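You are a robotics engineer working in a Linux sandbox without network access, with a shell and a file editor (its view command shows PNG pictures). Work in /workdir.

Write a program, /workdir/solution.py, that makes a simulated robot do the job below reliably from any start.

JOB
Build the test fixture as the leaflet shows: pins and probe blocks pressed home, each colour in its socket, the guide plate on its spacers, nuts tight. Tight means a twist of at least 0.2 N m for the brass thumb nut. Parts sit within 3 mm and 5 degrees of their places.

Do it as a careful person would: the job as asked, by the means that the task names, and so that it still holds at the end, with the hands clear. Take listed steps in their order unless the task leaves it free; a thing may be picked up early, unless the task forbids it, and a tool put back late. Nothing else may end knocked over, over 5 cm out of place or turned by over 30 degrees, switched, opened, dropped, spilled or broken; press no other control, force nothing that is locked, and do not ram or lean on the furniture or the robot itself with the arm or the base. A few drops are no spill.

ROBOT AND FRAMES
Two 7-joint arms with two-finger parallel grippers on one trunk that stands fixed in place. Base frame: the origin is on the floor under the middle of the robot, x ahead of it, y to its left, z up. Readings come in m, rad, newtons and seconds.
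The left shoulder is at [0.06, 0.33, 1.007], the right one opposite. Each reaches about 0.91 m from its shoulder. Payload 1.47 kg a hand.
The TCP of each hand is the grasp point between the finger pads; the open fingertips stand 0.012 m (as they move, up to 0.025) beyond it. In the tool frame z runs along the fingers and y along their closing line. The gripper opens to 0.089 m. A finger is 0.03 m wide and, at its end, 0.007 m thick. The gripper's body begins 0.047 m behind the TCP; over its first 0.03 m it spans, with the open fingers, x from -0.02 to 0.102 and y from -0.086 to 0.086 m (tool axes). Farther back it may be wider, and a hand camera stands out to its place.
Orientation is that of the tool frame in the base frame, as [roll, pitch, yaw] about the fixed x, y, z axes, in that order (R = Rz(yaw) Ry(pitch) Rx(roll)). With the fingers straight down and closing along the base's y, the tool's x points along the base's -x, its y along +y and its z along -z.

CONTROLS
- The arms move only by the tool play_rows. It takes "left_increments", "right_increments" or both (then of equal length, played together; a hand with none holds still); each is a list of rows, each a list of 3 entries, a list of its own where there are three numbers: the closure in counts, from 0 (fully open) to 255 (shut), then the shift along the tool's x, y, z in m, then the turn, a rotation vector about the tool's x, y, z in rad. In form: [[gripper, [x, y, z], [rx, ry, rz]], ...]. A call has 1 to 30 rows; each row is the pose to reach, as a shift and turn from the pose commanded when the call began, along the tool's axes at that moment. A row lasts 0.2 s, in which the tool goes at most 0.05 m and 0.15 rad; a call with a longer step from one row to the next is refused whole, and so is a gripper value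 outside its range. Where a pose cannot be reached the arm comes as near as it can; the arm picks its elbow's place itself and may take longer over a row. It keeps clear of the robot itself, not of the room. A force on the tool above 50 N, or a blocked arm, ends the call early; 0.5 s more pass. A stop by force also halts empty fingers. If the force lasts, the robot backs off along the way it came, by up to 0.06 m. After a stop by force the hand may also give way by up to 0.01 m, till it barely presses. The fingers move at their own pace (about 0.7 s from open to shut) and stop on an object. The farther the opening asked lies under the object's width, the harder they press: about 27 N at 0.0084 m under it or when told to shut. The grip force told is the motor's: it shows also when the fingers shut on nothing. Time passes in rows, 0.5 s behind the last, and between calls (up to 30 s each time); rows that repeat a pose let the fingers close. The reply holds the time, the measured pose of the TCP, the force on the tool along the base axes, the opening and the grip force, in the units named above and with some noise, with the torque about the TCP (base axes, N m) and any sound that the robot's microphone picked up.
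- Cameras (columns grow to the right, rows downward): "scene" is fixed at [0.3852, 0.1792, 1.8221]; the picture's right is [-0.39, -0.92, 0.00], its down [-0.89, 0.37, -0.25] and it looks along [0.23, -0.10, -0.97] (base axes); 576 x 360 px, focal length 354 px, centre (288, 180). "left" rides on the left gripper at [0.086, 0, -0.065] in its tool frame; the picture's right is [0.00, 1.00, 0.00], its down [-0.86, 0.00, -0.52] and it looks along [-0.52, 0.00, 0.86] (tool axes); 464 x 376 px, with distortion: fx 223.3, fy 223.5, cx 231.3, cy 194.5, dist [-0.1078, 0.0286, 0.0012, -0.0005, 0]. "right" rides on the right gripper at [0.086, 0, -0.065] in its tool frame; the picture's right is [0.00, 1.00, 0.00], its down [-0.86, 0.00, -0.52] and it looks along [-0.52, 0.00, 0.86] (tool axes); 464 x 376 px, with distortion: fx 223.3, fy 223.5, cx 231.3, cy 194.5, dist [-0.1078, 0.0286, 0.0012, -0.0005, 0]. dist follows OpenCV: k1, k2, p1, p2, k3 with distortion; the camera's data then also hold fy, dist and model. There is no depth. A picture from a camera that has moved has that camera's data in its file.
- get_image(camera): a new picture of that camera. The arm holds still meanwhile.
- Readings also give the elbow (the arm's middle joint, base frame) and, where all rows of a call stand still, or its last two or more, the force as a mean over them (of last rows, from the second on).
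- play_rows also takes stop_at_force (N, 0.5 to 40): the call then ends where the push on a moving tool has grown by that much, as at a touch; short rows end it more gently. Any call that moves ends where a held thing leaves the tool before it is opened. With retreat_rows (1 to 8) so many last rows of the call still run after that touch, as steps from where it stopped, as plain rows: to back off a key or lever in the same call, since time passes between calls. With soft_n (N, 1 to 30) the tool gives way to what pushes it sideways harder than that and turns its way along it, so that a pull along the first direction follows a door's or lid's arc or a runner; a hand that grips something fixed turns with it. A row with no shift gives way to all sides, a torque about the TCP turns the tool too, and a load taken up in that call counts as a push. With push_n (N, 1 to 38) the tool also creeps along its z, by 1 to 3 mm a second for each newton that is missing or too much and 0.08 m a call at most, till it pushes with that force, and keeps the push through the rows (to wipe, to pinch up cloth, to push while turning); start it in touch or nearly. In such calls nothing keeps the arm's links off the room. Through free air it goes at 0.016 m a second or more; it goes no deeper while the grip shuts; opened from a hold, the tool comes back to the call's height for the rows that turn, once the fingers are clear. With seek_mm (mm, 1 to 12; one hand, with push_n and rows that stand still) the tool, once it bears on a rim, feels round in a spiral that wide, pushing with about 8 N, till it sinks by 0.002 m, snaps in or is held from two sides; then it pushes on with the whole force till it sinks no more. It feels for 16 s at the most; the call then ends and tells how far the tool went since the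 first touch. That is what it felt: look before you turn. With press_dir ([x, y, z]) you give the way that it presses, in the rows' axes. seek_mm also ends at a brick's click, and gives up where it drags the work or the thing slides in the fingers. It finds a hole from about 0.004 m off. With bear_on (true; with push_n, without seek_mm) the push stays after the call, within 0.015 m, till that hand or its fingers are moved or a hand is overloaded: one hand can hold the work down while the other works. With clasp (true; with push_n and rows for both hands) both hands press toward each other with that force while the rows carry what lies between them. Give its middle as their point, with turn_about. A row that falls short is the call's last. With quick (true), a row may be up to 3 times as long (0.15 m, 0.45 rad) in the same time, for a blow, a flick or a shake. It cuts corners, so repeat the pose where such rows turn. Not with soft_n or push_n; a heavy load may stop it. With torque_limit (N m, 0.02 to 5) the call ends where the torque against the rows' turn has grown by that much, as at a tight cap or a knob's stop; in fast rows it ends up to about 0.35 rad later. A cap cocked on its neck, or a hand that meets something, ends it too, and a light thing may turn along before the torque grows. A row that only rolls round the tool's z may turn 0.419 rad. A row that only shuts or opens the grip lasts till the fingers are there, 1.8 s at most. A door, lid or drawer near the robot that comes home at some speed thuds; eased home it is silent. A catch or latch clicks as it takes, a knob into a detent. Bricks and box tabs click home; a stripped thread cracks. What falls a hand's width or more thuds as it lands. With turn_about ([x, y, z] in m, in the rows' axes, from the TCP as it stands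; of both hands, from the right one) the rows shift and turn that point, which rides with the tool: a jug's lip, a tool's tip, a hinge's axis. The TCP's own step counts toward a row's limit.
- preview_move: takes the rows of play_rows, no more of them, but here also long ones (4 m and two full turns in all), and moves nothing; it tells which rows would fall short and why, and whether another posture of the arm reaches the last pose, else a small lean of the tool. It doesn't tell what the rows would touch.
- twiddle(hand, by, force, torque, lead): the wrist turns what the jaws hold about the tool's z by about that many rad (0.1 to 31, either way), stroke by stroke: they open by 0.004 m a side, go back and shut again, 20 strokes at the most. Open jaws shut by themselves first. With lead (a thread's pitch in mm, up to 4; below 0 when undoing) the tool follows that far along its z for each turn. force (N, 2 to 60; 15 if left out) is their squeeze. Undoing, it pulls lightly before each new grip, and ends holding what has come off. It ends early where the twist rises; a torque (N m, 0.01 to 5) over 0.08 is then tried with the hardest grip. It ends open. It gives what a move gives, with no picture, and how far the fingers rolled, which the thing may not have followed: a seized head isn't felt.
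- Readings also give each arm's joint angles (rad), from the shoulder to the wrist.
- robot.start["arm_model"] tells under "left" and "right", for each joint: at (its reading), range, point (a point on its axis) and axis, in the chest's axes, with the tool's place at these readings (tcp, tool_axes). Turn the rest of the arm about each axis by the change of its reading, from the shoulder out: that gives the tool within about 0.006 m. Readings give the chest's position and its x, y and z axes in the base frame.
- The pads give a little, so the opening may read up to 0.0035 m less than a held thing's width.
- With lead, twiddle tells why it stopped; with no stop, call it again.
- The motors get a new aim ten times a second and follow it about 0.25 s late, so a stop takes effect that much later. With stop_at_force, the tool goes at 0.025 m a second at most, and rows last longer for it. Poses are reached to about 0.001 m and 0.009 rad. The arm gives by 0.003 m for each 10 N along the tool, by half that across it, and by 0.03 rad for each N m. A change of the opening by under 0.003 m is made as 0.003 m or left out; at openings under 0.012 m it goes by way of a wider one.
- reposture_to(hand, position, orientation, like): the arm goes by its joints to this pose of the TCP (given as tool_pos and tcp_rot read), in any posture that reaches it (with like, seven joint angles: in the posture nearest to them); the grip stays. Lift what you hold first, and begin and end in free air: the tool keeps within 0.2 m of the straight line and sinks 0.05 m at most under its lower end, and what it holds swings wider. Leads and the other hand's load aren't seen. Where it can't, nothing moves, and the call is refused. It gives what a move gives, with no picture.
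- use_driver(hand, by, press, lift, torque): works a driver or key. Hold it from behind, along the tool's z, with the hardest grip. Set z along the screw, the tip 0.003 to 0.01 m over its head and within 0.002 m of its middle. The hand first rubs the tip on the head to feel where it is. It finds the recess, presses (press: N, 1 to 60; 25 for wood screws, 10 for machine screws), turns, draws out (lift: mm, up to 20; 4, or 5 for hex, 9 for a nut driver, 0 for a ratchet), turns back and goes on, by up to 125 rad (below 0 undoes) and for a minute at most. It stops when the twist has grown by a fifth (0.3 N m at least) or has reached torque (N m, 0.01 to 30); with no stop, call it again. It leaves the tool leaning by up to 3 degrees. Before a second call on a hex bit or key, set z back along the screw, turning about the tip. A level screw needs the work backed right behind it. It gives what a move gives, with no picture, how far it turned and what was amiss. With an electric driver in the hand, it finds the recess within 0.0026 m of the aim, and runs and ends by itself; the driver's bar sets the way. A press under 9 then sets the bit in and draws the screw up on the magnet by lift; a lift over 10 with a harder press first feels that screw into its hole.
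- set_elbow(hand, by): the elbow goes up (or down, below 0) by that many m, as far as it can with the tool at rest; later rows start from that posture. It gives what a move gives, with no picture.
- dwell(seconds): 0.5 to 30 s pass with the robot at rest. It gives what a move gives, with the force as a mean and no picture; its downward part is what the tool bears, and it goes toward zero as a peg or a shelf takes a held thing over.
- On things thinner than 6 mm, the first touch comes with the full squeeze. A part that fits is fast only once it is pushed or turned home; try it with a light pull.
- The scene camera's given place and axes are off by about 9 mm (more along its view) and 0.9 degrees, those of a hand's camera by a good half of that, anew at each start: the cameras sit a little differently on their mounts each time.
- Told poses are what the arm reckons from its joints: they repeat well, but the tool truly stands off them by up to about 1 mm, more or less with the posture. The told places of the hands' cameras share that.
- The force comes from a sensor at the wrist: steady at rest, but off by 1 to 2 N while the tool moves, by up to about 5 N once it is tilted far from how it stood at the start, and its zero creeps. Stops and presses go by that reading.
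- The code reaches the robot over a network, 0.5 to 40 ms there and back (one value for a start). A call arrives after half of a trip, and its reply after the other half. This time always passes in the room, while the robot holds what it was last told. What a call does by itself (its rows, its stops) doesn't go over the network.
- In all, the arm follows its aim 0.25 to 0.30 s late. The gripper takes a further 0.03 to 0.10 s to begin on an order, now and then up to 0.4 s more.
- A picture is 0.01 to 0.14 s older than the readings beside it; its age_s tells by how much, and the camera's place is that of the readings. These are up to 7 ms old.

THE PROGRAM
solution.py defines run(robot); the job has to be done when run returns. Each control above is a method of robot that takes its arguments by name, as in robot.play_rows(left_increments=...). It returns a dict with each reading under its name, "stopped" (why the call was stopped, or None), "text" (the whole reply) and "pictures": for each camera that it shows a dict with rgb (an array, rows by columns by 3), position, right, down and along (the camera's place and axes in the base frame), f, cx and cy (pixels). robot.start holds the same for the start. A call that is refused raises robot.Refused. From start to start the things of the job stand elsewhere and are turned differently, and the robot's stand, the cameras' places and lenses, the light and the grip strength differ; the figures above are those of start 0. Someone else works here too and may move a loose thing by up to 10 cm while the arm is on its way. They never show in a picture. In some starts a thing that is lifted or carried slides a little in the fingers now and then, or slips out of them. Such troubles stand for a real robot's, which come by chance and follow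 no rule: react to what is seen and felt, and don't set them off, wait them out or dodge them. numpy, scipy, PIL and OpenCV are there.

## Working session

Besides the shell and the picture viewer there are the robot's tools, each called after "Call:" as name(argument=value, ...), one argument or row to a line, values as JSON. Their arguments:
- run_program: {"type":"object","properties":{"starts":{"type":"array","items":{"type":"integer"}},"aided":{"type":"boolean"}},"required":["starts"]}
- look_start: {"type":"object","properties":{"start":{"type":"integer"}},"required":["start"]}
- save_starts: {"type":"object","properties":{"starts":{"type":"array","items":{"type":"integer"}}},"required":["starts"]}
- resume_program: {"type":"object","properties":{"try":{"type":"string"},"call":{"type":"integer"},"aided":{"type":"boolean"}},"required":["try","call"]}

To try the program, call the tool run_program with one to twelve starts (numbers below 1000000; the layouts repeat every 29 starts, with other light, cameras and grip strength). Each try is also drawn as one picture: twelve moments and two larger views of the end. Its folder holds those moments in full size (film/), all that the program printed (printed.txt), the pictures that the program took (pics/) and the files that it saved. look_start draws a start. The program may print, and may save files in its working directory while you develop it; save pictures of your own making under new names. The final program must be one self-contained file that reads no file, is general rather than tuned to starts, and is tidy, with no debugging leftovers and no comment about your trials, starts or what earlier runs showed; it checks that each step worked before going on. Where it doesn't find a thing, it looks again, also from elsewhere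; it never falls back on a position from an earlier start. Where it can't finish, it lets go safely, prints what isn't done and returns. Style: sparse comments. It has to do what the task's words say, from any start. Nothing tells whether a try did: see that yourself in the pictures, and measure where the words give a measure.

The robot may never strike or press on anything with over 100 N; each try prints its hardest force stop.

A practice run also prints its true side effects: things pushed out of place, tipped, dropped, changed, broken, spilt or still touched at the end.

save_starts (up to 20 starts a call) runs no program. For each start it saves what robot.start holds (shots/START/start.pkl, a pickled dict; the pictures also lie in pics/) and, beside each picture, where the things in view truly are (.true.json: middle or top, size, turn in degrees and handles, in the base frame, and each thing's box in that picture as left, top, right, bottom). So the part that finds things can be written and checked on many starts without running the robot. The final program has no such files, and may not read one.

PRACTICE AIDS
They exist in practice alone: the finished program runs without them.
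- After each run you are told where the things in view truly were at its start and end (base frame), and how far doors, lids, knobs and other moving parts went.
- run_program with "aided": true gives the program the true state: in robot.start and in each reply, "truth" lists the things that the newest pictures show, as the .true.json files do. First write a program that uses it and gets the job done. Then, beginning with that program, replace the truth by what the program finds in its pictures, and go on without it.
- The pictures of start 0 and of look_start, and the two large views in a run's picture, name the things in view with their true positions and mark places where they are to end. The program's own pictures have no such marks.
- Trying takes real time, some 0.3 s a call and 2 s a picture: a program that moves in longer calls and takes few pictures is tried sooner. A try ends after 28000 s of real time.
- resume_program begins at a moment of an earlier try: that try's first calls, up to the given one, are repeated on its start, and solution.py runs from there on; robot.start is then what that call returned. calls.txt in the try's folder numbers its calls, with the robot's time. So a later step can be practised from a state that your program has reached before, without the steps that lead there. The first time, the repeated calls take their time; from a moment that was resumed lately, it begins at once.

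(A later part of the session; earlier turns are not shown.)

```bash
cd /workdir && wc -l src/*.py && cat src/j_work.py
```

```text
    88 src/a_base.py
    77 src/b_shape.py
    66 src/c_hand.py
   186 src/d_view.py
   288 src/e_arm.py
   192 src/f_parts.py
   147 src/g_survey.py
   251 src/h_scene.py
   282 src/i_plan.py
   393 src/j_work.py
    25 src/k_run.py
  1995 total
# ---- Handling the parts

HOVER = 45 * MM
LEAD = 1.25 * MM
NUT_OPENING, NUT_HOME = 34 * MM, 46
FIRM_TORQUE, LEAST_TORQUE = 0.32, 0.25


def approach(scene, plan):
    """Brings the open hand down around the part, and tells whether it got there."""
    arm, part, hold = plan.arm, plan.part, plan.skew @ plan.hold
    back = way_back(part.pose @ hold)
    scene.use(arm)
    if not arm.travel(shifted(part.pose @ hold, HOVER * back), scene.terrain(), plan.opening):
        return False
    seen = scene.confirm(part, arm.look())
    if seen is None or apart(seen.place, part.place) > 4 * MM:
        return False
    part.pose = shifted(part.pose, (seen.place - part.place) * [1, 1, 0])
    tool = part.pose @ hold
    arm.move(shifted(tool, 32 * MM * back))
    if arm.move(tool, stop_at_force=5):
        arm.move(shifted(arm.pose, 0.7 * MM * back))
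    log('   approach off', ((arm.pose - tool)[:3, 3] * 1e3).round(1))
    return (arm.pose - tool)[:3, 3] @ back < 2.5 * MM


def withdraw(arm, way=HOVER):
    arm.move(shifted(arm.aim, way * way_back(arm.aim)))
    if arm.off_aim() > 3:
        arm.settle()


def holding(plan):
    return abs(plan.arm.opening - plan.width) < min(3.5 * MM, plan.width / 2)


def take(scene, plan):
    """Grips the part and lifts it, or rakes it into the open; tells whether the hand now holds it."""
    arm, part = plan.arm, plan.part
    if approach(scene, plan):
        if plan.rake is not None:
            start = arm.pose
            arm.move(shifted(arm.aim, plan.rake), stop_at_force=6)
            part.pose = shifted(part.pose, 0.8 * (arm.pose - start)[:3, 3])
        else:
            arm.set_grip(plan.width - 9 * MM)
            if holding(plan):
                part.pose = part.pose @ plan.skew
                slip = (inverse(part.pose @ plan.hold) @ arm.pose)[:3, 3] * [1, 0, 1]
                plan.hold = plan.hold @ motion(slip)
                arm.load = carry(inverse(plan.hold), part.form.hull)
                scene.loose.remove(part)
                withdraw(arm, 25 * MM)
                return True
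            part.sure = False
            arm.set_grip(plan.opening)
    withdraw(arm)
    return False


def hold_seen(plan, view):
    """The hold as the hand's camera shows it, given the height at which the part was gripped."""
    part, inside = plan.part, copy(view)
    inside.carrier = part.pose @ plan.hold

    def matched(pose):
        spread = spread_of(1.5, 0.15, 1.5 if part.form.square else 3, 2)
        pose = fit(part.shape, pose, [inside], (8, 5, 3, 2, 1), spread)
        return pose, agreement(part.shape, pose, [inside])[0]
    seen, share = matched(part.pose)
    keep('hand', view, Part(part.name, view.carrier @ inverse(plan.hold)), [])
    log('   in hand', ((view.carrier @ inverse(inside.carrier) @ (seen - part.pose))[:3, 3] * 1e3).round(1), (twist(seen @ inverse(part.pose)) / DEG).round(1), round(share, 2))
    if part.form is NUT:
        twin, twin_share = matched(overturned(part.pose))
        if twin_share > max(share + 0.07, 0.42):
            log('   TWIN', round(twin_share, 2))
            part.pose, seen, share = twin, twin, twin_share
    return inverse(seen) @ inside.carrier if share > 0.8 * part.form.enough else plan.hold


def bear_down(arm, tool, steps, depth):
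    """Takes steps of a push (N) and a sway (mm) around the tool pose, till a snap or this height over that pose."""
    idle, snaps, across = arm.force, arm.snaps, np.cross(tool[:3, 1], UP)
    for push, x, y in steps:
        force = arm.force - idle
        step = (tool - arm.pose)[:3, 3] + (x * across + y * tool[:3, 1] + 0.3 * force) * MM
        step[2] = np.clip(0.7 * (force[2] - push), -5, 3) * MM
        aim = nudged(arm.aim, np.r_[step, 0.7 * twist(tool @ inverse(arm.pose))])
        if arm.play([aim] * 2) or arm.snaps > snaps or arm.pose[2, 3] < tool[2, 3] + depth:
            break
        log('      lean', (twist(arm.pose @ inverse(tool)) / DEG).round(1))


def press(arm, tool):
    """Pushes towards the tool pose till something snaps in, swaying because it only does so when straight."""
    sway = 0, 0, 1.5, 3, 0, -1.5, -3, 0
    bear_down(arm, tool, [*product([19], (0, 0, 0) + sway, [0]), *product([30], sway, [0])], -8 * MM)


def hemmed_in(arm):
    """Whether the held part meets something on both sides."""
    middle, forces = arm.aim, []
    for side in (-1, 1, 0):
        arm.play([middle @ motion(side * 2 * MM * Y)] * 2)
        forces.append(arm.force @ middle[:3, 1])
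    log('   hemmed', np.round(forces, 1))
    return forces[0] - forces[1] > 3.5


def lower(plan):
    """Lets the held part down into its berth, and tells whether it got there."""
    arm, berth, tool, snaps = plan.arm, plan.berth, plan.target @ plan.hold, plan.arm.snaps

    def above():
        return (arm.pose - tool)[2, 3] / MM

    def beneath():
        return shifted(tool, (arm.pose - tool)[:3, 3] * [1, 1, 0])
    arm.move(shifted(tool, (berth.sink + 5 * MM) * UP))
    arm.settle()
    arm.move(shifted(tool, -6 * MM * UP), stop_at_force=4)
    log('   lowered', round(above(), 1), ((arm.pose - tool)[:2, 3] * 1e3).round(1))
    touch, enough = above(), 1.2 if plan.form in SHOULDERS else 3
    if not berth.home:
        return touch < 6 and holding(plan)
    caught = touch <= max(3, berth.sink / MM - 8) and plan.form is not BLOCK
    if plan.form is NUT:  # its height in the hand is less certain than the way it has to sink
        caught = touch < 1.5 or touch < 7.5 and hemmed_in(arm)
        enough = 8 if caught else np.clip(touch - 4, 3, 8)
    if plan.form is PIN:
        if above() > 7:
            spiral = heading(np.arange(14) * 1.2) * np.linspace(0, 2.6, 14)[:, None]
            bear_down(arm, tool, [(berth.force, x, y) for x, y, _ in spiral], 6.3 * MM)
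            log('   felt', round(above(), 1), ((arm.pose - tool)[:2, 3] * 1e3).round(1))
        if above() < 8.5 and holding(plan):
            press(arm, beneath())
        arm.play([shifted(arm.pose, MM * UP)] * 2)
    elif not caught and arm.snaps == snaps and holding(plan):
        arm.play([arm.aim] * 3, push_n=berth.force, press_dir=(-arm.pose[2, :3]).tolist(), seek_mm=3)
    for _ in range(4):
        if 3 < above() < berth.sink / MM - 9 and holding(plan):
            arm.move(shifted(beneath(), -4 * MM * UP), stop_at_force=6)
    log('   pressed', round(above(), 1), ((arm.pose - tool)[:2, 3] * 1e3).round(1), arm.snaps - snaps)
    plan.part.fast = arm.snaps > snaps
    return plan.part.fast or above() < enough and offset(arm.pose, tool) < 8 * MM and holding(plan)


def let_go(scene, plan, pose):
    arm, part = plan.arm, plan.part
    arm.set_grip(plan.width + 8 * MM)
    arm.load = arm.load[:0]
    part.pose = pose = shifted(pose, -max(plan.terrain.gap(pose, part.form.skin, 0), 0) * UP)
    scene.loose.append(part)
    withdraw(arm)
    seen = scene.confirm(part, arm.look())
    part.fresh = part.fast or seen is not None
    if seen and not part.fast:
        part.pose = shifted(pose, (seen.place - part.place) * [1, 1, 0])


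def deliver(scene, plan):
    """Carries the held part to its berth, or to another if need be; tells whether it got there."""
    arm, part, failures = plan.arm, plan.part, []
    for attempt in range(7):
        above = shifted(plan.target @ plan.hold, (plan.berth.sink + 12 * MM) * UP)
        arrived = holding(plan) and arm.travel(above, plan.terrain)
        if not holding(plan):
            break
        view, planned, change = arm.look(), plan.target @ plan.hold, np.eye(4)
        plan.hold = hold_seen(plan, view)
        arm.load = carry(inverse(plan.hold), part.form.hull)
        if plan.target[2, 3] > scene.fixture[2, 3]:
            held = [(part.shape, arm.pose @ inverse(plan.hold))]
            change = scene.follow_fixture(view, held, doubted=attempt == 3 and plan.form is not PLATE)
        plan.target = change @ plan.target
        tool = plan.target @ plan.hold
        as_planned = distance(planned, tool) < 0.5 and offset(planned, tool) < 6 * MM
        if arrived and as_planned and distance(arm.aim, view.carrier) < 0.5:
            if lower(plan):
                let_go(scene, plan, plan.target)
                return True
            if not holding(plan):
                break
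            failures.append(plan.target)
            withdraw(arm, plan.berth.sink + 12 * MM)
        revised = Plan(scene, part, plan.seat)
        revised.consider({arm: np.zeros(1)}, plan.hold[None], plan.width, [plan.opening], failures)
        if not revised.arm and distance(planned, tool) > 3:
            break
        plan = revised if revised.arm else plan
        log('   revised', round(revised.cost, 1), plan.target[:3, 3])
    put_back(scene, plan)
    return False


def put_back(scene, plan):
    """Returns the held part to where it lay, or looks for it where it has fallen."""
    arm = plan.arm
    plan.berth, plan.target = Berth(plan.part.pose[None]), plan.part.pose
    above = shifted(plan.target @ plan.hold, 20 * MM * UP)
    if not any(not holding(plan) or arm.travel(above, scene.terrain()) for _ in range(3)):
        raise Unfinished(f'a {plan.part.name} could not be put back')
    if holding(plan):
        lower(plan)
        let_go(scene, plan, arm.pose @ inverse(plan.hold))
    else:
        arm.load, arm.aim, place = arm.load[:0], arm.pose, (arm.pose @ inverse(plan.hold))[:3, 3]
        withdraw(arm)
        scene.search_around(place, plan.part.name)


def press_home(scene, part, seat):
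    """Presses on the shoulder of a part that stands loose in its seat, and tells whether it is now home."""
    gap, height = np.array(SHOULDERS[part.form]) * MM
    pitches = np.arange(-15, 16, 5)
    holds = hold_at(gap, pitches, 0 * pitches, -7 * np.abs(np.tan(pitches * DEG)))
    tools = shifted(scene.at(*seat, 0), height * UP) @ pairings(part.form.turns, holds)
    terrain, opening = scene.terrain([part]), gap + (14 if part.form is PIN else 0) * MM
    costs = crowding(terrain, tools, opening) + 25 * angle(tools[:, :3, 2], -UP) ** 2
    costs = {arm: costs + arm.strain(tools) + arm.parked + 0.03 * distance(arm.aim, tools) for arm in scene.arms}
    arm = min(costs, key=lambda arm: costs[arm].min())
    tool, snaps = tools[costs[arm].argmin()], arm.snaps
    scene.use(arm)
    if not arm.travel(shifted(tool, 35 * MM * UP), scene.terrain(), opening):
        return False
    tool = scene.follow_fixture(arm.look()) @ tool
    if offset(tool, arm.pose) > 6 * MM:
        return False
    arm.move(shifted(tool, 25 * MM * UP))
    if not arm.move(shifted(tool, 8 * MM * UP), stop_at_force=4) and arm.settle():
        arm.set_grip(0 if part.form is PIN else gap)
        press(arm, tool)
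        log('   shoulder', round((arm.pose - tool)[2, 3] * 1e3, 1), arm.snaps - snaps)
        part.fast = arm.snaps > snaps or abs(arm.pose[2, 3] - tool[2, 3]) < 2 * MM and arm.force[2] > 20
        arm.play([shifted(arm.pose, MM * UP)] * 2, [arm.grip, opening])
    withdraw(arm, 40 * MM)
    return part.fast


def stance(scene, nut):
    """The arm and hold that run the nut down soonest, the turns between which they work, and the turn of a row."""
    turns, terrain, width, options = np.arange(0, 720, 5), scene.terrain([nut]), 2 * NUT.half[1], []
    for pitch in (0, 6, -6, 12, -12, 18, -18, 24, -24):
        hold = hold_at(width, pitch, 0, 5 - 15 * abs(np.sin(pitch * DEG)))
        tools = motion(np.r_[nut.place[:2], scene.fixture[2, 3] + NUT_HOME * MM]) @ about(UP, -turns) @ hold
        free = np.tile(crowding(terrain, tools[:72], NUT_OPENING) < HOPELESS, 2)
        for arm in scene.arms:
            ends = np.flatnonzero(np.r_[True, ~free | (arm.strain(tools) > 0.8), True])
            longest = np.diff(ends).argmax()
            first, last = ends[longest] * 5 * DEG, min(ends[longest + 1] - 2, ends[longest] + 62) * 5 * DEG
            step = 0.14 if pitch else 0.4
            if last > first + 0.3:
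                cost = 4 / (last - first) + 0.4 / step + 0.2 * arm.parked + 0.03 * abs(pitch)
                options.append((cost, arm, hold, first, last, step))
    if not options:
        raise Unfinished('a nut is out of reach')
    return min(options, key=lambda option: option[0])[1:]


def tighten(scene, nut, stud):
    """Turns the nut in strokes till it resists, then to its torque; tells whether it is tight."""
    arm, hold, first, last, step = stance(scene, nut)
    log('>> stance', arm.name, np.round([angle(hold[:3, 2], -UP) / DEG, first, last], 2))
    centre, turn, total, torque = nut.place.copy(), first, 0.0, FIRM_TORQUE

    def tool(turn, start=None):
        return motion(centre - (0 if start is None else LEAD * (turn - start) / (2 * np.pi)) * UP, -turn * UP) @ hold

    def between(start, end):
        return np.linspace(start, end, int(abs(end - start) / step) + 2)[1:]
    scene.use(arm)
    arm.travel(shifted(tool(first), HOVER * UP), scene.terrain(), NUT_OPENING)
    scene.follow_fixture(arm.look())
    centre[:2] = scene.at(*stud, 0)[:2, 3]
    tight = False
    if not arm.travel(shifted(tool(first), 25 * MM * UP), scene.terrain()):
        return False
    if not arm.move(tool(first), stop_at_force=6) or arm.pose[2, 3] < tool(first)[2, 3] + 3 * MM:
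        while total < 22 * np.pi and not tight:
            rows = [arm.aim, *paced(straight(arm.aim, tool(turn))), *map(tool, [*between(turn, first), first, first])]
            arm.play(rows, [NUT_OPENING] * (len(rows) - 1) + [0])
            if abs(arm.opening - 2 * NUT.half[1]) > 4 * MM:
                break
            resisted = arm.play([tool(each, first) for each in between(first, last)], torque_limit=0.13)
            middle = (first + last) / 2
            turn = middle - twist(arm.pose @ inverse(tool(middle)))[2]
            total += max(turn - first, 0.5)
            centre[2] = max(centre[2] - LEAD * (turn - first) / (2 * np.pi), scene.fixture[2, 3] + NUT_HOME * MM)
            if resisted or total > 15 * np.pi:
                tight = 'rose to the torque' in (arm.twiddle(by=0.6, lead=LEAD / MM, torque=torque) or '')
                torque = max(torque - 0.02, LEAST_TORQUE)  # a weak grip slips before the firm torque
        arm.set_grip(NUT_OPENING)
    withdraw(arm)
    nut.pose = motion(centre)
    log('   turns', round(total / 6.283, 2), tight)
    return tight


def seated(scene, part, seat):
    off = inverse(scene.at(*seat, SEATS[part.form][0])) @ part.pose
    upright = abs(off[2, 2]) if part.form.reversible else off[2, 2]
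    height, lean = {PLATE: (3, 2), SPACER: (4, 12)}.get(part.form, (10, 12))
    return np.linalg.norm(off[:2, 3]) < 3.5 * MM and abs(off[2, 3]) < height * MM and upright > np.cos(lean * DEG)


# ---- The job

def carry_out(scene, plan):
    for part in scene.loose:
        part.fresh = False
    log('>> plan', plan.part.name, ((plan.part.place - scene.fixture[:3, 3]) * 1e3).round(), describe(plan))
    return plan.arm is not None and take(scene, plan) and deliver(scene, plan)


def set_aside(scene, lead):
    """Carries a part to an open spot on the tray."""
    for failures in range(3):
        scene.examine(lead)
        lead = min(scene.loose, key=lambda part: apart(part.place, lead.place) + (not part.fresh), default=lead)
        if not lead.fresh or carry_out(scene, Plan(scene, lead, None, failures).choose()):
            return


def clear_ahead(scene, steps):
    """Sets aside the parts that would be hard to get at once the fixture has grown."""
    def near(part):
        x, y, _ = carry(inverse(scene.fixture), part.place)[0] / MM
        return x > -100 and abs(y) < 175 and part.form is not PLATE
    for lead in filter(near, list(scene.loose)):
        if lead in scene.loose and lead.name == 'unknown':
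            scene.examine(lead)
    for part in filter(near, list(scene.loose)):
        turn = max((k for k, (name, _) in enumerate(steps) if name == part.name), default=0)
        if part in scene.loose and turn > 1:
            future = copy(scene)
            future.fitted = [Part(name, scene.at(*seat, SEATS[FORMS[name]][0])) for name, seat in steps[:turn]]
            takings = Plan(future, part, steps[turn][1]).pickings()[0]
            ease = min(np.min(taking, initial=HOPELESS) for taking in takings.values())
            log('   ahead', part.name, ((part.place - scene.fixture[:3, 3]) * 1e3).round(), round(ease, 1))
            if ease > 4:
                set_aside(scene, part)


def fit_part(scene, name, seat):
    """Brings a part of this name into the seat, move by move, and makes it fast."""
    failures = cleared = 0
    for _ in range(18):
        for lead in list(filter(scene.aboard, scene.loose)):
            if lead in scene.loose and not lead.sure:
                scene.examine(lead)
        part = scene.find(name, scene.at(*seat, 0)[:3, 3])
        if seated(scene, part, seat):
            fasten = {PIN: press_home, BLOCK: press_home, NUT: tighten}.get(part.form)
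            if part.fast or fasten is None or fasten(scene, part, seat):
                scene.loose.remove(part)
                scene.fitted.append(part)
                return
            part.fresh, failures = False, failures + 1
            if part.form is NUT and failures > 4:
                break
            if part.form is NUT or failures % 3:
                continue
        plan = Plan(scene, part, seat, failures).choose()
        hindrances = [other for other in scene.loose if other is not part and other.form is not PLATE
                      and (scene.aboard(other) or plan.cost > 24 and apart(other.place, part.place) < 65 * MM)]
        if hindrances and cleared < 3:
            set_aside(scene, min(hindrances, key=lambda other: apart(other.place, part.place)))
            cleared += 1
        elif not carry_out(scene, plan):
            scene.mishaps += [part.place] * (plan.rake is None)
            failures += 1
    raise Unfinished(f'a {name} could not be fitted')


def steps_of(colours):
    blocks = [(colour + ' block', socket) for colour in COLOURS for socket, shown in zip(SOCKETS, colours)
              if shown == colour]
    return ([('pin', bush) for bush in BUSHES] + blocks + [('spacer', stud) for stud in STUDS]
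            + [('plate', (0, 0))] + [('nut', stud) for stud in STUDS])


def assemble(scene, steps):
    """Works through the steps, taking each off the list when it is done."""
    clear_ahead(scene, steps)
    while steps:
        snapshot(scene, len(scene.fitted))
        fit_part(scene, *steps[0])
        steps.pop(0)
    snapshot(scene, len(scene.fitted))
    for nut, stud in zip([part for part in scene.fitted if part.form is NUT], STUDS):
        if not any(tighten(scene, nut, stud) for _ in range(2)):
            raise Unfinished('a nut did not stay tight')
```

```bash
cd /workdir && cat src/h_scene.py src/k_run.py && cat ed.py
```

```text
# ---- Keeping track of the bench

class Unfinished(Exception):
    pass


class Scene:
    """What is known of the bench, and the looks that keep it up to date."""

    def __init__(self, robot):
        self.robot, self.arms = robot, [Arm(robot, 'left'), Arm(robot, 'right')]
        self.fixture = self.tray = motion([0.6, 0, DECK_HEIGHT])  # where to look first
        self.leaflet = self.colours = self.clutter = self.clear = None
        self.loose, self.fitted, self.mishaps, self.caution = [], [], [], 1.0

    def at(self, x, y, z):
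        return self.fixture @ motion(np.array([x, y, z]) * MM)

    def bodies(self, without=()):
        large = [(FIXTURE, self.fixture), (TRAY, self.tray)] + [(LEAFLET, self.leaflet)] * (self.leaflet is not None)
        return large + [(part.shape, part.pose) for part in self.loose + self.fitted if part not in without]

    def terrain(self, without=()):
        return Terrain(self.tray, self.bodies(without), self.clutter)

    def park(self, arm):
        rest = shifted(leaning(-UP, arm.side * 0.8), arm.shoulder + [0.17, arm.side * 0.17, 0.05])
        for _ in range(3):
            if not arm.parked:
                arm.travel(rest, self.terrain())
                arm.parked = offset(arm.pose, rest) < 0.1

    def use(self, arm):
        for other in self.arms:
            if other is not arm:
                self.park(other)

    def look_at(self, arms, target, span, **wishes):
        """Takes a picture of the target with the arm that is placed best, and returns that arm and its view."""
        terrain = self.terrain()
        options = [(*arm.vantage(target, span, terrain, **wishes), arm) for arm in arms]
        cost, pose, arm = min(options, key=lambda option: option[0] + 1.5 * option[2].parked)
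        if cost < HOPELESS:
            self.use(arm)
            arm.travel(pose, terrain, None if len(arm.load) else STROKE)
        return arm, arm.look()

    def look_twice(self, target, span):
        arm, first = self.look_at(self.arms, target, span, aside=0.35)
        return [first, self.look_at([arm], target, span, sight=target - first.eye, aside=0.7)[1]]

    def overview(self):
        for arm in sorted(self.arms, key=lambda a: -a.side * a.pose[1, 3]):
            self.park(arm)
        picture = self.robot.get_image(camera='scene')['pictures']['scene']
        return View(picture, camera_pose(picture), np.eye(4))

    def sweep(self, arm, spun=1):
        places = [(self.tray @ motion(np.array([x, arm.side * y, BOARD]) * MM))[:3, 3] for x, y, _ in SWEEP]
        return [self.look_at([arm], place, 0.26, spin=spun * row[2])[1] for place, row in zip(places, SWEEP)]

    def acquaint(self, arm):
        """Calibrates the arm's camera on the fixture and sweeps its half of the tray; None where they disagree."""
        told, views = arm.mount, []
        for span, aside, spin in ((0.26, 0, -1.7), (0.22, 0.6, -1.7), (0.22, 0.6, 0), (0.22, 0.6, 1.7)):
            search, turn = (20, 0) if views else (55, 6)
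            views.append(self.look_at([arm], self.fixture[:3, 3], span, aside=aside, spin=spin)[1])
            align(views[-1], self.fixture, locate(FIXTURE, self.fixture, views[-1], search, turn))
            arm.mount, (self.fixture,) = calibrate(views, self.bodies()[:1], told, spread_of(search - 5, 8, 0, 4))
            self.tray = self.fixture
        log('   acquaint', arm.name, self.fixture[:3, 3], [round(agreement(FIXTURE, self.fixture, [view])[0], 2) for view in views])
        if min(agreement(FIXTURE, self.fixture, [view])[0] for view in views) < 0.42:
            arm.mount = told
            return None
        views += self.sweep(arm)
        arm.mount, (self.fixture, self.tray) = calibrate(views, self.bodies()[:2], arm.mount, spread_of(3, 3, 0, 1))
        return views

    def find_kit(self, wide):
        """Finds the fixture and the tray, brings both arms into agreement on them and returns all views taken."""
        left, right = self.arms
        for attempt in range(5):
            view = self.look_at([self.arms[attempt % 2]], self.tray[:3, 3], 0.4)[1] if attempt > 1 else wide
            guess = find_deck(view)
            if guess is None:
                continue
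            self.fixture = self.tray = guess
            first = self.acquaint(left)
            kit = self.fixture, self.tray
            second = first and self.acquaint(right)
            if second:
                bias = (kit[0] - self.fixture)[:3, 3]
                right.correct(bias)
                for view in second:
                    view.carrier = shifted(view.carrier, bias)
                self.fixture, self.tray = kit
                return first + second
        raise Unfinished('the fixture was not found')

    def find_leaflet(self, views):
        def looks():
            yield from views[::-1]
            for y in (-80, -220, 60, -20, 200):
                yield self.look_at(self.arms, self.at(200, y, -20)[:3, 3], 0.33, sight=np.array([0.6, 0, -0.8]))[1]
        readings = []
        for reading in filter(None, (read_leaflet(view, self.tray) for view in looks())):
            self.leaflet, self.colours = reading
            if self.colours in readings:
                break
            readings.append(self.colours)
        if not readings:
            raise Unfinished('the leaflet could not be read')

    def survey(self):
        wide = self.overview()
        views = self.find_kit(wide)
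        align(wide, self.fixture, locate(FIXTURE, self.fixture, wide, 55, 4))
        calibrate([wide], self.bodies()[:2], wide.mount, spread_of(0, 0, 0, 0))
        self.find_leaflet(views)
        self.clutter, self.clear = find_clutter([wide] + views, self.tray, self.leaflet)
        self.loose = list(filter(None, [find_plate([wide] + views[4:10], self.tray)]))
        self.recognise(views, self.tray[:3, 3], 0.6)

    def recognise(self, views, spot, radius, close=False):
        """Renews what is known of the small loose parts around the spot, and returns what seems to be right at it."""
        small = [part for part in self.loose if part.form is not PLATE]
        near = [part for part in small if apart(part.place, spot) < radius + 10 * MM and (close or not part.sure)]
        ground = Terrain(self.tray, self.bodies(small))
        points = np.argwhere(self.clear) * CELL + ground.origin
        points = points[(apart(points, spot[:2]) < radius) & (points[:, 0] < self.tray[0, 3] + 0.28)]
        points = np.c_[points, ground.height(points, -20) + 10 * MM]
        points = points[ground.height(points, 8) < self.fixture[2, 3] + 0.065]
        hints = [part for part in near if part.sure or close and part.share]
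        found = detect(views, points, ground, self.bodies(near), hints)
        for part in found:
            clearly = part.share > part.form.enough + self.caution * (0.06 + 0.1 * (self.astray(part) > 0))
            part.sure = part.fresh = close and (part.sure or clearly)
        kept = [part for part in found if part.sure or not close]
        for part in near:
            shown = apart(part.place, spot) < radius - 10 * MM and any(v.shows(part.place[None])[0] for v in views)
            if shown or any(apart(part.place, other.place) < 15 * MM for other in kept):
                self.loose.remove(part)
        self.loose += kept
        log('   seen', [(p.name, ((p.place - self.fixture[:3, 3]) * 1e3).round().tolist(), round(float(p.share), 2)) for p in kept if p.share])
        return [part for part in found if apart(part.place, spot) < 20 * MM]

    def examine(self, part):
        """Renews what is known of the part and its neighbours from close by; a doubtful one gets a third look."""
        if part.form is PLATE:
            found = find_plate(self.look_twice(part.place, 0.27), self.tray)
            self.loose.remove(part)
            if found:
                found.sure = found.fresh = True
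                self.loose.append(found)
            return
        views = self.look_twice(part.place, 0.14)
        self.follow_fixture(views[0], least=4 * MM)
        if any(not other.sure and other.share for other in self.recognise(views, part.place, 45 * MM, close=True)):
            sight = unit(part.place - views[0].eye) + unit(part.place - views[1].eye)
            views.append(self.look_at(self.arms, part.place, 0.14, sight=sight, aside=0.6)[1])
            self.recognise(views, part.place, 45 * MM, close=True)

    def search_around(self, spot, name):
        """Looks for a part that has fallen or been moved; failing that, it is most likely right at the spot."""
        spot = np.r_[spot[:2], self.terrain().height(spot, -20)]
        if name != 'plate':
            self.recognise(self.look_twice(spot, 0.25), spot, 0.135)
        self.loose.append(Part(name, motion(spot + 7 * MM * UP)))

    def search_again(self, name, spun):
        views = [view for arm in sorted(self.arms, key=lambda a: a.parked) for view in self.sweep(arm, spun)]
        if name == 'plate':
            self.loose += filter(None, [find_plate(views, self.tray)])
            return
        for part in self.loose:
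            part.sure = False
        self.recognise(views, self.tray[:3, 3], 0.6)

    def aboard(self, part):
        """Whether the part lies on the fixture."""
        place = carry(inverse(self.fixture), part.place)[0]
        return place[2] > 0 and (np.abs(place) < FIXTURE.half[0] + 10 * MM)[:2].all()

    def astray(self, part):
        """How far the part lies beyond the tray's surroundings."""
        outside = np.abs(carry(inverse(self.tray), part.place)[0] - TRAY.middle[0]) - TRAY.half[0]
        return max(outside[:2].max() - 30 * MM, 0)

    def promise(self, part, name, goal):
        """How good a lead this is for a part of that name that is wanted at the goal."""
        certainty = min(part.share / part.form.enough, 1.5)
        if part.name != name:
            return 0.3 - 0.2 * certainty - 4 * self.astray(part)
        trouble = sum(apart(part.place, place) < 12 * MM for place in self.mishaps)
        bother = 0.6 * apart(part.place, goal) + 0.35 * min(trouble, 2) + 4 * self.astray(part)
        return 1.1 + part.fresh + self.aboard(part) + certainty / 4 + 0.2 * part.sure - bother

    def find(self, name, goal):
        """A loose part of this name that has just been seen from close by."""
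        for spun, least, self.caution in ((-1, 0.04, 1), (1, -0.15, 0.7), (-2, -0.4, 0.4), (None, -0.8, 0.2)):
            for _ in range(16):
                leads = [part for part in self.loose
                         if part.name == name or not part.sure and 'plate' not in (name, part.name)]
                lead = max(leads, key=lambda part: self.promise(part, name, goal), default=None)
                if lead is None or self.promise(lead, name, goal) < least:
                    break
                if lead.fresh:
                    return lead
                self.examine(lead)
                if lead in self.loose:
                    self.loose.remove(lead)
                if lead.sure and name != 'plate' and not any(part.fresh and part.name == name for part in self.loose):
                    self.search_around(lead.place, 'unknown')
            if spun:
                self.search_again(name, spun)
        raise Unfinished(f'no loose {name} was found')

    def confirm(self, part, view, spread=spread_of(1.5, 0.2, 1, 3)):
        """The part as the view shows it near its supposed pose, or None where it is not there."""
        bodies = self.bodies([part])
        if view.shows(carry(part.pose, part.form.hull), bodies).mean() < 0.25:
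            return part
        evidence = Evidence(part.place, {view: 0}, bodies)
        pose = evidence.refine(part.form, part.pose, spread)
        share = evidence.rate(part.form, pose)[0]
        keep('confirm', view, part, bodies)
        log('   confirm', part.name, ((pose - part.pose)[:3, 3] * 1e3).round(1), (twist(pose @ inverse(part.pose)) / DEG).round(1), round(share, 2))
        return Part(part.name, pose, share) if share > part.form.still_there else None

    def follow_fixture(self, view, held=(), least=0.0, doubted=False):
        """Moves the fixture, which stands loose, and all on it to where the view shows it, and returns the change.

        A shift of less than `least` is ignored. Where its place is in doubt, it is looked for from farther off.
        """
        bodies = [*self.bodies(), *held]
        seen = fit(FIXTURE, self.fixture, [view], (6, 4, 2, 1), spread_of(2, 0.4, 0, 0.7), bodies)
        share, length = agreement(FIXTURE, seen, [view], bodies)
        log('   fixture', ((seen - self.fixture)[:3, 3] * 1e3).round(1), (twist(seen) / DEG).round(2), round(share, 2), round(length))
        if doubted or length > 800 and share < 0.3:
            view = self.look_at([arm for arm in self.arms if not arm.parked], self.fixture[:3, 3], 0.28, aside=0.3)[1]
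            seen = locate(FIXTURE, self.fixture, view, 110, 24, 5)
            share, length = agreement(FIXTURE, seen, [view], self.bodies()[2:])
            log('   fixture anew', ((seen - self.fixture)[:3, 3] * 1e3).round(1), (twist(seen) / DEG).round(2), round(share, 2), round(length))
        if length < 800 or share < 0.3 or offset(seen, self.fixture) < least:
            return np.eye(4)
        seen = frame(heading(bearing(seen[:3, 0])), UP, np.r_[seen[:2, 3], self.fixture[2, 3]])
        change = seen @ inverse(self.fixture)
        for part in self.fitted + list(filter(self.aboard, self.loose)):
            part.pose = change @ part.pose
        self.fixture = seen
        return change
def stand_down(scene):
    """Puts down whatever a hand still holds and takes both hands clear."""
    for arm in sorted(scene.arms, key=lambda arm: arm.parked):
        with suppress(scene.robot.Refused):
            arm.aim = arm.pose
            if len(arm.load):
                arm.move(shifted(arm.aim, -0.2 * UP), stop_at_force=4)
                arm.set_grip(arm.opening + 8 * MM)
                arm.load = arm.load[:0]
                withdraw(arm)
            scene.park(arm)


def run(robot):
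    scene, steps = Scene(robot), None
    try:
        scene.survey()
        steps = steps_of(scene.colours)
        assemble(scene, steps)
        print('The fixture is built.')
    except Exception as trouble:
        log(_tb.format_exc())
        left = 'all parts' if steps is None else ', '.join(name for name, _ in steps) or 'the last check of the nuts'
        print(f'Stopped: {trouble}. Not done: {left}.')
    stand_down(scene)
def sub(path, old, new, count=1):
    path='/workdir/src/'+path+'.py' if '.' not in path else path
    s=open(path).read(); assert s.count(old)>=1, (path, old); assert count==0 or s.count(old)==count, (path, 'count', s.count(old), old); open(path,'w').write(s.replace(old,new))
def between(path, start, end, new):
    path='/workdir/src/'+path+'.py' if '.' not in path else path
    s=open(path).read(); i=s.index(start); j=s.index(end,i) if end else len(s); open(path,'w').write(s[:i]+new+s[j:])
```

```bash
cd /workdir && cat src/e_arm.py src/a_base.py && cat n10.py
```

```text
# ---- Moving an arm

HOPELESS = 100


class Terrain:
    """A height map in millimetre cells, and how far a hand stays above it."""
    SIZE = 1000, 1600
    CORNER = np.array([-0.45, -0.8])

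    def __init__(self, kit, bodies, clutter=None):
        self.origin = kit[:2, 3] + self.CORNER
        self.heights = np.full(self.SIZE, kit[2, 3] + TABLE * MM, np.float32)
        if clutter is not None:
            self.heights += clutter
        prisms = np.concatenate([carry(pose, shape.corners) for shape, pose in bodies])
        for corners in sorted(prisms, key=lambda c: c[:, 2].max()):
            hull = cv2.convexHull(np.round((corners[:, :2] - self.origin) / MM)[:, ::-1].astype(np.int32))
            cv2.fillConvexPoly(self.heights, hull, corners[:, 2].max())
        self.grown, self.board = {0: self.heights}, kit[2, 3] + BOARD * MM

    def height(self, points, margin=0):
        """The height under the points, with things widened by a margin in mm; a negative one drops small things."""
        if margin not in self.grown:
            kind = cv2.MORPH_ELLIPSE if 1 < margin < 6 else cv2.MORPH_RECT
            brush = cv2.getStructuringElement(kind, (2 * abs(margin) + 1,) * 2)
            operation = cv2.MORPH_DILATE if margin > 0 else cv2.MORPH_OPEN
            self.grown[margin] = cv2.morphologyEx(self.heights, operation, brush)
        cells = ((points[..., :2] - self.origin) / MM + 0.5).astype(np.int32)
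        return self.grown[margin][cells[..., 0].clip(0, self.SIZE[0] - 1), cells[..., 1].clip(0, self.SIZE[1] - 1)]

    def gap(self, poses, points, margin):
        placed = carry(poses, points)
        return (placed[..., 2] - self.height(placed, margin)).min(-1)

    def headroom(self, poses, points, margin):
        """The gap, allowing for a part that may have been put anywhere meanwhile."""
        placed = carry(poses, points)
        return (placed[..., 2] - self.height(placed, margin).clip(self.board + 24 * MM)).min(-1)

    def rested(self, poses, points):
        return shifted(poses, -self.gap(poses, points, 0)[..., None] * UP)


def cheapest(costs, surcharge):
    """The least total and its index; the surcharge is worked out for no more candidates than need be."""
    order = np.argsort(costs)[:(costs < HOPELESS).sum()]
    least, best = HOPELESS, 0
    for first in range(0, len(order), 100):
        batch = order[first:first + 100]
        if costs[batch[0]] > least - 0.1:
            break
        totals = costs[batch] + surcharge(batch)
        if totals.min() < least:
            least, best = totals.min(), batch[totals.argmin()]
    return least, best


def leaning(z, yaw):
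    """The tool along z, with the camera towards yaw as it would be with the tool straight down."""
    down = frame(heading(yaw), -UP)
    axis = np.cross(-UP, z)
    return motion(0, unit(axis) * np.arccos(np.clip(-z[..., 2:], -1, 1))) @ down


def slanted(lean, way):
    return heading(way) * np.sin(lean)[..., None] - UP * np.cos(lean)[..., None]


def yaw_of(pose):
    return bearing((inverse(leaning(pose[..., :3, 2], 0.0)) @ pose)[..., :3, 0] * [1, -1, 1])


def distance(a, b):
    """How many rows it takes from one pose to the other."""
    change = inverse(a) @ b
    turn = np.arccos(np.clip((np.trace(change, axis1=-2, axis2=-1) - 2) / 2, -1, 1))
    return np.maximum(np.linalg.norm(change[..., :3, 3], axis=-1) / 0.044, turn / 0.135)


def straight(a, b):
    change, share = inverse(a) @ b, np.linspace(0, 1, 200)[:, None]
    return a @ motion(share * change[:3, 3], share * twist(change))


def paced(path):
    """Rows along a finely sampled path, slowing at its end."""
    way = np.r_[0, np.cumsum(distance(path[:-1], path[1:]))]
    rest = np.r_[0, 0.2, np.arange(0.75, way[-1] + 1)]
    rest = rest[:np.searchsorted(rest, way[-1]) + 1]
    marks = way[-1] * (1 - rest[-2::-1] / rest[-1]) if len(rest) > 1 else way[-1:]
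    return list(path[np.minimum(np.searchsorted(way, marks), len(path) - 1)])


def upper_hull(xs, ys):
    hull = []
    for point in xs + 1j * ys:
        while len(hull) > 1 and ((point - hull[-2]) / (hull[-1] - hull[-2])).imag >= 0:
            hull.pop()
        hull.append(point)
    return np.real(hull), np.imag(hull)


class Arm:
    def __init__(self, robot, name):
        self.robot, self.name, self.side = robot, name, 1 if name == 'left' else -1
        model = robot.start['arm_model'][name]
        points, axes = np.array(model['point']), np.array(model['axis'])
        self.shoulder = points[0] + robot.start['chest position']
        self.upper = np.linalg.norm(points[3] - points[0])
        self.fore = np.linalg.norm(points[4] - points[3])
        self.kink = np.arccos(abs(unit(points[4] - points[3]) @ axes[4]))
        hand = np.array(model['tcp']) - points[4]
        self.length = hand @ model['tool_axes'][2]
        self.offset = np.sqrt(hand @ hand - self.length ** 2)
        self.bias, self.snaps = np.zeros(3), 0
        self.read(robot.start)
        self.mount = inverse(self.pose) @ camera_pose(robot.start['pictures'][name])
        self.aim, self.grip, self.parked, self.load = self.pose, self.opening, False, np.zeros((0, 3))

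    def read(self, reply):
        self.reply = reply
        turn = Rotation.from_euler('xyz', reply[self.name + '_tcp_rot']).as_rotvec()
        self.pose = motion(reply[self.name + '_tool_pos'] + self.bias, turn)
        self.opening = reply[self.name + '_opening']
        self.force = np.array(reply[self.name + '_contact_force'])
        self.joints = np.array(reply[self.name + '_joint angles'])
        self.last_joint = -self.side * self.joints[6]
        self.snaps += 'snap' in (reply.get('heard') or '')

    def correct(self, by):
        self.bias, self.pose, self.aim = self.bias + by, shifted(self.pose, by), shifted(self.aim, by)

    def posture(self, poses):
        """With the elbow up: the spare reach, and the wrist's swivel, bend and spin."""
        x, z = poses[..., :3, 0], poses[..., :3, 2]
        flange = poses[..., :3, 3] - self.length * z - self.shoulder
        fore = unit(flange * [1, 1, 0])
        for _ in range(6):
            out = unit(fore - dot(fore, z)[..., None] * z)
            wrist = flange - self.offset * out
            span = np.linalg.norm(wrist, axis=-1)
            inner = np.arccos(np.clip((span ** 2 + self.fore ** 2 - self.upper ** 2) / (2 * span * self.fore), -1, 1))
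            pitch = (np.arcsin(wrist[..., 2] / span) - inner - self.kink)[..., None]
            fore = unit(wrist * [1, 1, 0]) * np.cos(pitch) + UP * np.sin(pitch)
        swivel, bend = angle(unit(np.cross(fore, z)), unit(np.cross(UP, fore))), angle(fore, z)
        spin = np.arctan2(dot(np.cross(out, x), z), dot(out, x))
        return self.upper + self.fore - span, swivel, bend, spin

    def strain(self, poses):
        """0 for easy poses, growing towards the arm's limits and above HOPELESS beyond them."""
        spare, swivel, bend, spin = self.posture(poses)
        near = np.stack([(0.03 - spare) / 0.026, (spare - 0.36) / 0.08, (swivel - np.minimum(1.6, 1.3 * bend)) / 0.6,
                         (0.7 - bend) / 0.35, (bend - 2.2) / 0.5, (np.abs(spin) - 2.1) / 0.62]).clip(0)
        return (near ** 2).sum(0) + HOPELESS * (near.max(0) > 1)

    def within_reach(self, poses):
        """The poses, each turned about the TCP just enough for the arm to reach it."""
        for _ in range(4):
            lack = (3 * MM - self.posture(poses)[0]).clip(0, 20 * MM)
            axes = unit(np.cross(carry(inverse(poses), self.shoulder[None])[..., 0, :], UP))
            poses = poses @ motion(0, axes * lack[..., None] / self.length)
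        return poses

    def play(self, poses, grips=None, **options):
        """Runs through the poses and tells whether the arm stopped early."""
        grips = [self.grip] * len(poses) if grips is None else grips
        self.parked = False
        for first in range(0, len(poses), 30):
            changes = inverse(self.aim) @ np.array(poses[first:first + 30])
            rows = [[closure(grip), change[:3, 3].tolist(), twist(change).tolist()]
                    for grip, change in zip(grips[first:], changes)]
            self.read(self.robot.play_rows(**{self.name + '_increments': rows}, **options))
            self.aim, self.grip = poses[first + len(rows) - 1], grips[first + len(rows) - 1]
            stopped = bool(self.reply['stopped']) or 'out of reach' in self.reply['text']
            if stopped or 'push_n' in options:
                self.aim = self.pose
                return stopped
        return False

    def off_aim(self):
        change = inverse(self.aim) @ self.pose
        return max(np.linalg.norm(change[:3, 3]) / (1.3 * MM), np.linalg.norm(twist(change)) / 0.014)

    def settle(self):
        """Waits for a lagging arm, makes up for a small lasting offset and tells whether it is at its aim."""
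        target = self.aim
        for _ in range(4):
            if self.off_aim() < 1:
                return True
            before = self.pose
            if self.play([self.aim]):
                return False
            if self.off_aim() > 1 and distance(before, self.pose) < 0.025:
                self.aim = self.pose
                if distance(self.pose, target) > 0.5 or self.play([target] * 2):
                    return False
        return self.off_aim() < 2.5

    def move(self, target, **options):
        return self.play(paced(straight(self.aim, self.within_reach(target))), **options)

    def set_grip(self, opening):
        self.play([self.aim], [opening])

    def twiddle(self, **options):
        self.read(self.robot.twiddle(hand=self.name, **options))
        self.aim, self.grip = self.pose, self.opening
        return self.reply['stopped']

    def route(self, target, terrain, opening):
        """Up, over the terrain like a taut string, and down; the wrist neither straightens nor passes its stop."""
        share = np.linspace(0, 1, 400)[:, None]
        ends = np.array([self.aim, target])
        places, tools = [ends[0, :3, k] + share * (ends[1, :3, k] - ends[0, :3, k]) for k in (3, 2)]
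        inward = unit((self.shoulder - places) * [1, 1, 0]) * np.sin(np.pi * share)
        yaws, share = yaw_of(ends), share[:, 0]

        def turned(by, lean):
            return shifted(leaning(unit(tools + lean * inward), yaws[0] + share * by), places)

        def last_spin(by):
            spin = np.unwrap(self.posture(turned(by, lean))[3])
            return abs(spin[-1] - spin[0] + self.last_joint + wrap(spin[0] - self.last_joint))

        def risk(lean):
            spare, _, bend, _ = self.posture(turned(0, lean)[::10])
            return ((0.7 - bend).clip(0) ** 2).max() + ((0.02 - spare).clip(0) ** 2).max() * 1500 + 0.04 * lean
        lean = min((0, 0.15, 0.3, 0.5, 0.75), key=risk)
        path = turned(min(wrap(yaws[1] - yaws[0]) + np.array([0, 2, -2]) * np.pi, key=last_spin), lean)
        skins = [skin for each in np.linspace(self.opening, opening, 3) for skin in hand_skin(each, 8)]
        points = np.concatenate(skins + [self.load])
        checked = np.linspace(0, 399, int(6 * distance(*ends)) + 8).astype(int)
        for _ in range(2):
            needed = path[checked, 2, 3] + 12 * MM - terrain.headroom(path[checked], points, 8)
            needed = maximum_filter1d(needed, 15, mode='nearest')  # the arm cuts the corners between rows
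            path[:, 2, 3] = np.interp(share, *upper_hull(share[checked], np.maximum(places[checked, 2], needed)))
            if self.posture(path)[0].min() > 2 * MM:
                break
            path = self.within_reach(path)
        legs = straight(ends[0], path[0]), path, straight(path[-1], ends[1])
        return [row for leg in legs if leg is path or distance(leg[0], leg[-1]) > 0.02 for row in paced(leg)]

    def travel(self, target, terrain, opening=None):
        """Goes to the target, putting a drifted posture right, and tells whether it got there."""
        if self.off_aim() > 2:
            self.aim = self.pose
        if abs(self.joints[2]) > 1.4 or self.joints[5] < 0.1:
            self.unwind(terrain)
        opening = self.grip if opening is None else opening
        rows = self.route(self.within_reach(target), terrain, opening)
        if self.play(rows, [self.grip] * (len(rows) // 2) + [opening] * (len(rows) - len(rows) // 2)):
            return False
        if 0.45 < abs(self.joints[2]) < 1.4:
            self.read(self.robot.set_elbow(hand=self.name, by=0.3))
        return self.settle()

    def unwind(self, terrain):
        """Goes back to the usual posture, at a place where the upper arm stands upright and the hand has room."""
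        self.aim = self.pose
        place = self.shoulder + [0.43, 0, 0]
        self.play(self.route(shifted(self.aim, place - self.aim[:3, 3]), terrain, self.opening))
        with suppress(self.robot.Refused):
            self.read(self.robot.reposture_to(hand=self.name, position=place.tolist(), orientation=[np.pi, 0, 0],
                                              like=[0, 0, 0, 2, 0, 1, 0]))
        self.aim = self.pose

    def vantage(self, target, span, terrain, sight=-UP, aside=0.0, spin=None):
        """The cost and pose of the best view of the target from about this far, at an angle aside from a sight line."""
        around = np.arange(0, 360, 20)
        lean, way, yaw, far = grid(np.arange(2, 55, 10), around, around, (1, 1.25, 1.6, 2.1)).T
        tools = leaning(slanted(lean * DEG, way * DEG), yaw * DEG)
        rays = tools[:, :3, :3] @ self.mount[:3, :3] @ unit(np.array([0, -0.15, 1]))
        poses = shifted(tools, target - span * far[:, None] * rays - (tools @ self.mount)[:, :3, 3])
        cost = self.strain(poses) + 6 * np.log(far) + 20 * (angle(rays, unit(sight)) - aside) ** 2
        cost += 10 * (angle(rays, -UP) - 0.55).clip(0) ** 2
        spin, weight = (self.last_joint, 0.5) if spin is None else (spin, 3)
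        cost += weight * np.abs(self.posture(poses)[3] - spin)
        lines = target - rays[:, None] * np.arange(30, 130, 5)[:, None] * MM
        cost += 8 * (lines[..., 2] < terrain.height(lines, 8)).any(1)
        points = np.concatenate([*hand_skin(STROKE, 8), self.load])
        cost, best = cheapest(cost, lambda some: HOPELESS * (terrain.headroom(poses[some], points, 15) < 16 * MM))
        return cost, poses[best]

    def look(self):
        self.play([self.aim])
        picture = self.robot.get_image(camera=self.name)['pictures'][self.name]
        return View(picture, self.pose, self.mount, Shape(finger_prisms(self.opening) + HOUSING[:1], 50))
"""Builds the test fixture: pins, probe blocks, spacers, guide plate and thumb nuts."""
from contextlib import suppress
from copy import copy
from functools import cache
from itertools import product

import cv2
import numpy as np
from scipy.ndimage import maximum_filter1d
from scipy.spatial.transform import Rotation

MM = 0.001
CELL = 4 * MM
DEG = np.pi / 180
X, Y, UP = np.eye(3)


# ---- Vectors and poses (4 x 4 matrices), singly or in arrays

def unit(v):
    return v / np.maximum(np.linalg.norm(v, axis=-1, keepdims=True), 1e-12)


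def dot(a, b):
    return np.sum(a * b, -1)


def angle(a, b):
    return np.arccos(np.clip(dot(a, b), -1, 1))


def apart(a, b):
    """The level distance between places."""
    return np.linalg.norm((a - b)[..., :2], axis=-1)


def heading(yaw):
    yaw = np.asarray(yaw, float)
    return np.stack([np.cos(yaw), np.sin(yaw), 0 * yaw], -1)


def bearing(v):
    return np.arctan2(v[..., 1], v[..., 0])


def wrap(turn, period=2 * np.pi):
    return (turn + period / 2) % period - period / 2


def grid(*ranges):
    return np.stack(np.meshgrid(*ranges, indexing='ij'), -1).reshape(-1, len(ranges))


def frame(x, z, origin=0.0):
    x, z, origin = np.broadcast_arrays(x, z, origin)
    pose = np.zeros(x.shape[:-1] + (4, 4))
    pose[..., :3, :] = np.stack([x, np.cross(z, x), z, origin], -1)
    pose[..., 3, 3] = 1
    return pose


def motion(shift=0.0, turn=(0.0, 0.0, 0.0)):
    shift, turn = np.broadcast_arrays(np.asarray(shift, float), np.asarray(turn, float))
    axes = Rotation.from_rotvec(turn.reshape(-1, 3).copy()).as_matrix().reshape(turn.shape + (3,))
    return frame(axes[..., 0], axes[..., 2], shift)


def inverse(pose):
    back = pose.copy()
    back[..., :3, :3] = np.swapaxes(pose[..., :3, :3], -1, -2)
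    back[..., :3, 3] = -dot(back[..., :3, :3], pose[..., None, :3, 3])
    return back


def carry(pose, points):
    return points @ np.swapaxes(pose[..., :3, :3], -1, -2) + pose[..., None, :3, 3]


def shifted(pose, by):
    return motion(by) @ pose


def offset(a, b):
    return apart(a[..., :3, 3], b[..., :3, 3])


def twist(pose):
    return Rotation.from_matrix(pose[..., :3, :3]).as_rotvec()
from dv import *
B=dict(FIXTURE=FIXTURE,TRAY=TRAY,LEAFLET=LEAFLET); B.update({n+'.shape':globals()[n].shape for n in 'PLATE PIN BLOCK NUT SPACER'.split()})
studs=np.c_[STUDS,np.zeros(4)]*MM
for d in sorted(glob.glob('runs/04[23]_start*')):
    out=[]
    for k in kept(d+'/kept.pkl'):
        if k['name']=='nut' and k['tag']=='confirm':
            bodies=[(B[n],p) for n,p in k['bodies']]; fx=bodies[0][1]
            if k['pose'][2,3]<fx[2,3]+.04: continue
            v=unpack(k['view']); known=fx@motion(32*MM*UP); bodies.append((NUT.shape,k['pose']))
            seen=fit(PLATE.shape,known,[v],(6,4,2,1),spread_of(2,.4,0,.7),bodies); sh,ln=agreement(PLATE.shape,seen,[v],bodies)
            out.append(f'{apart(carry(seen,studs),carry(known,studs)).max()*1e3:.1f}/{sh:.2f}/{ln:.0f}')
            if len(out)>=(12 if d.endswith('138') else 4): break
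    print(d[5:],' '.join(out))
```

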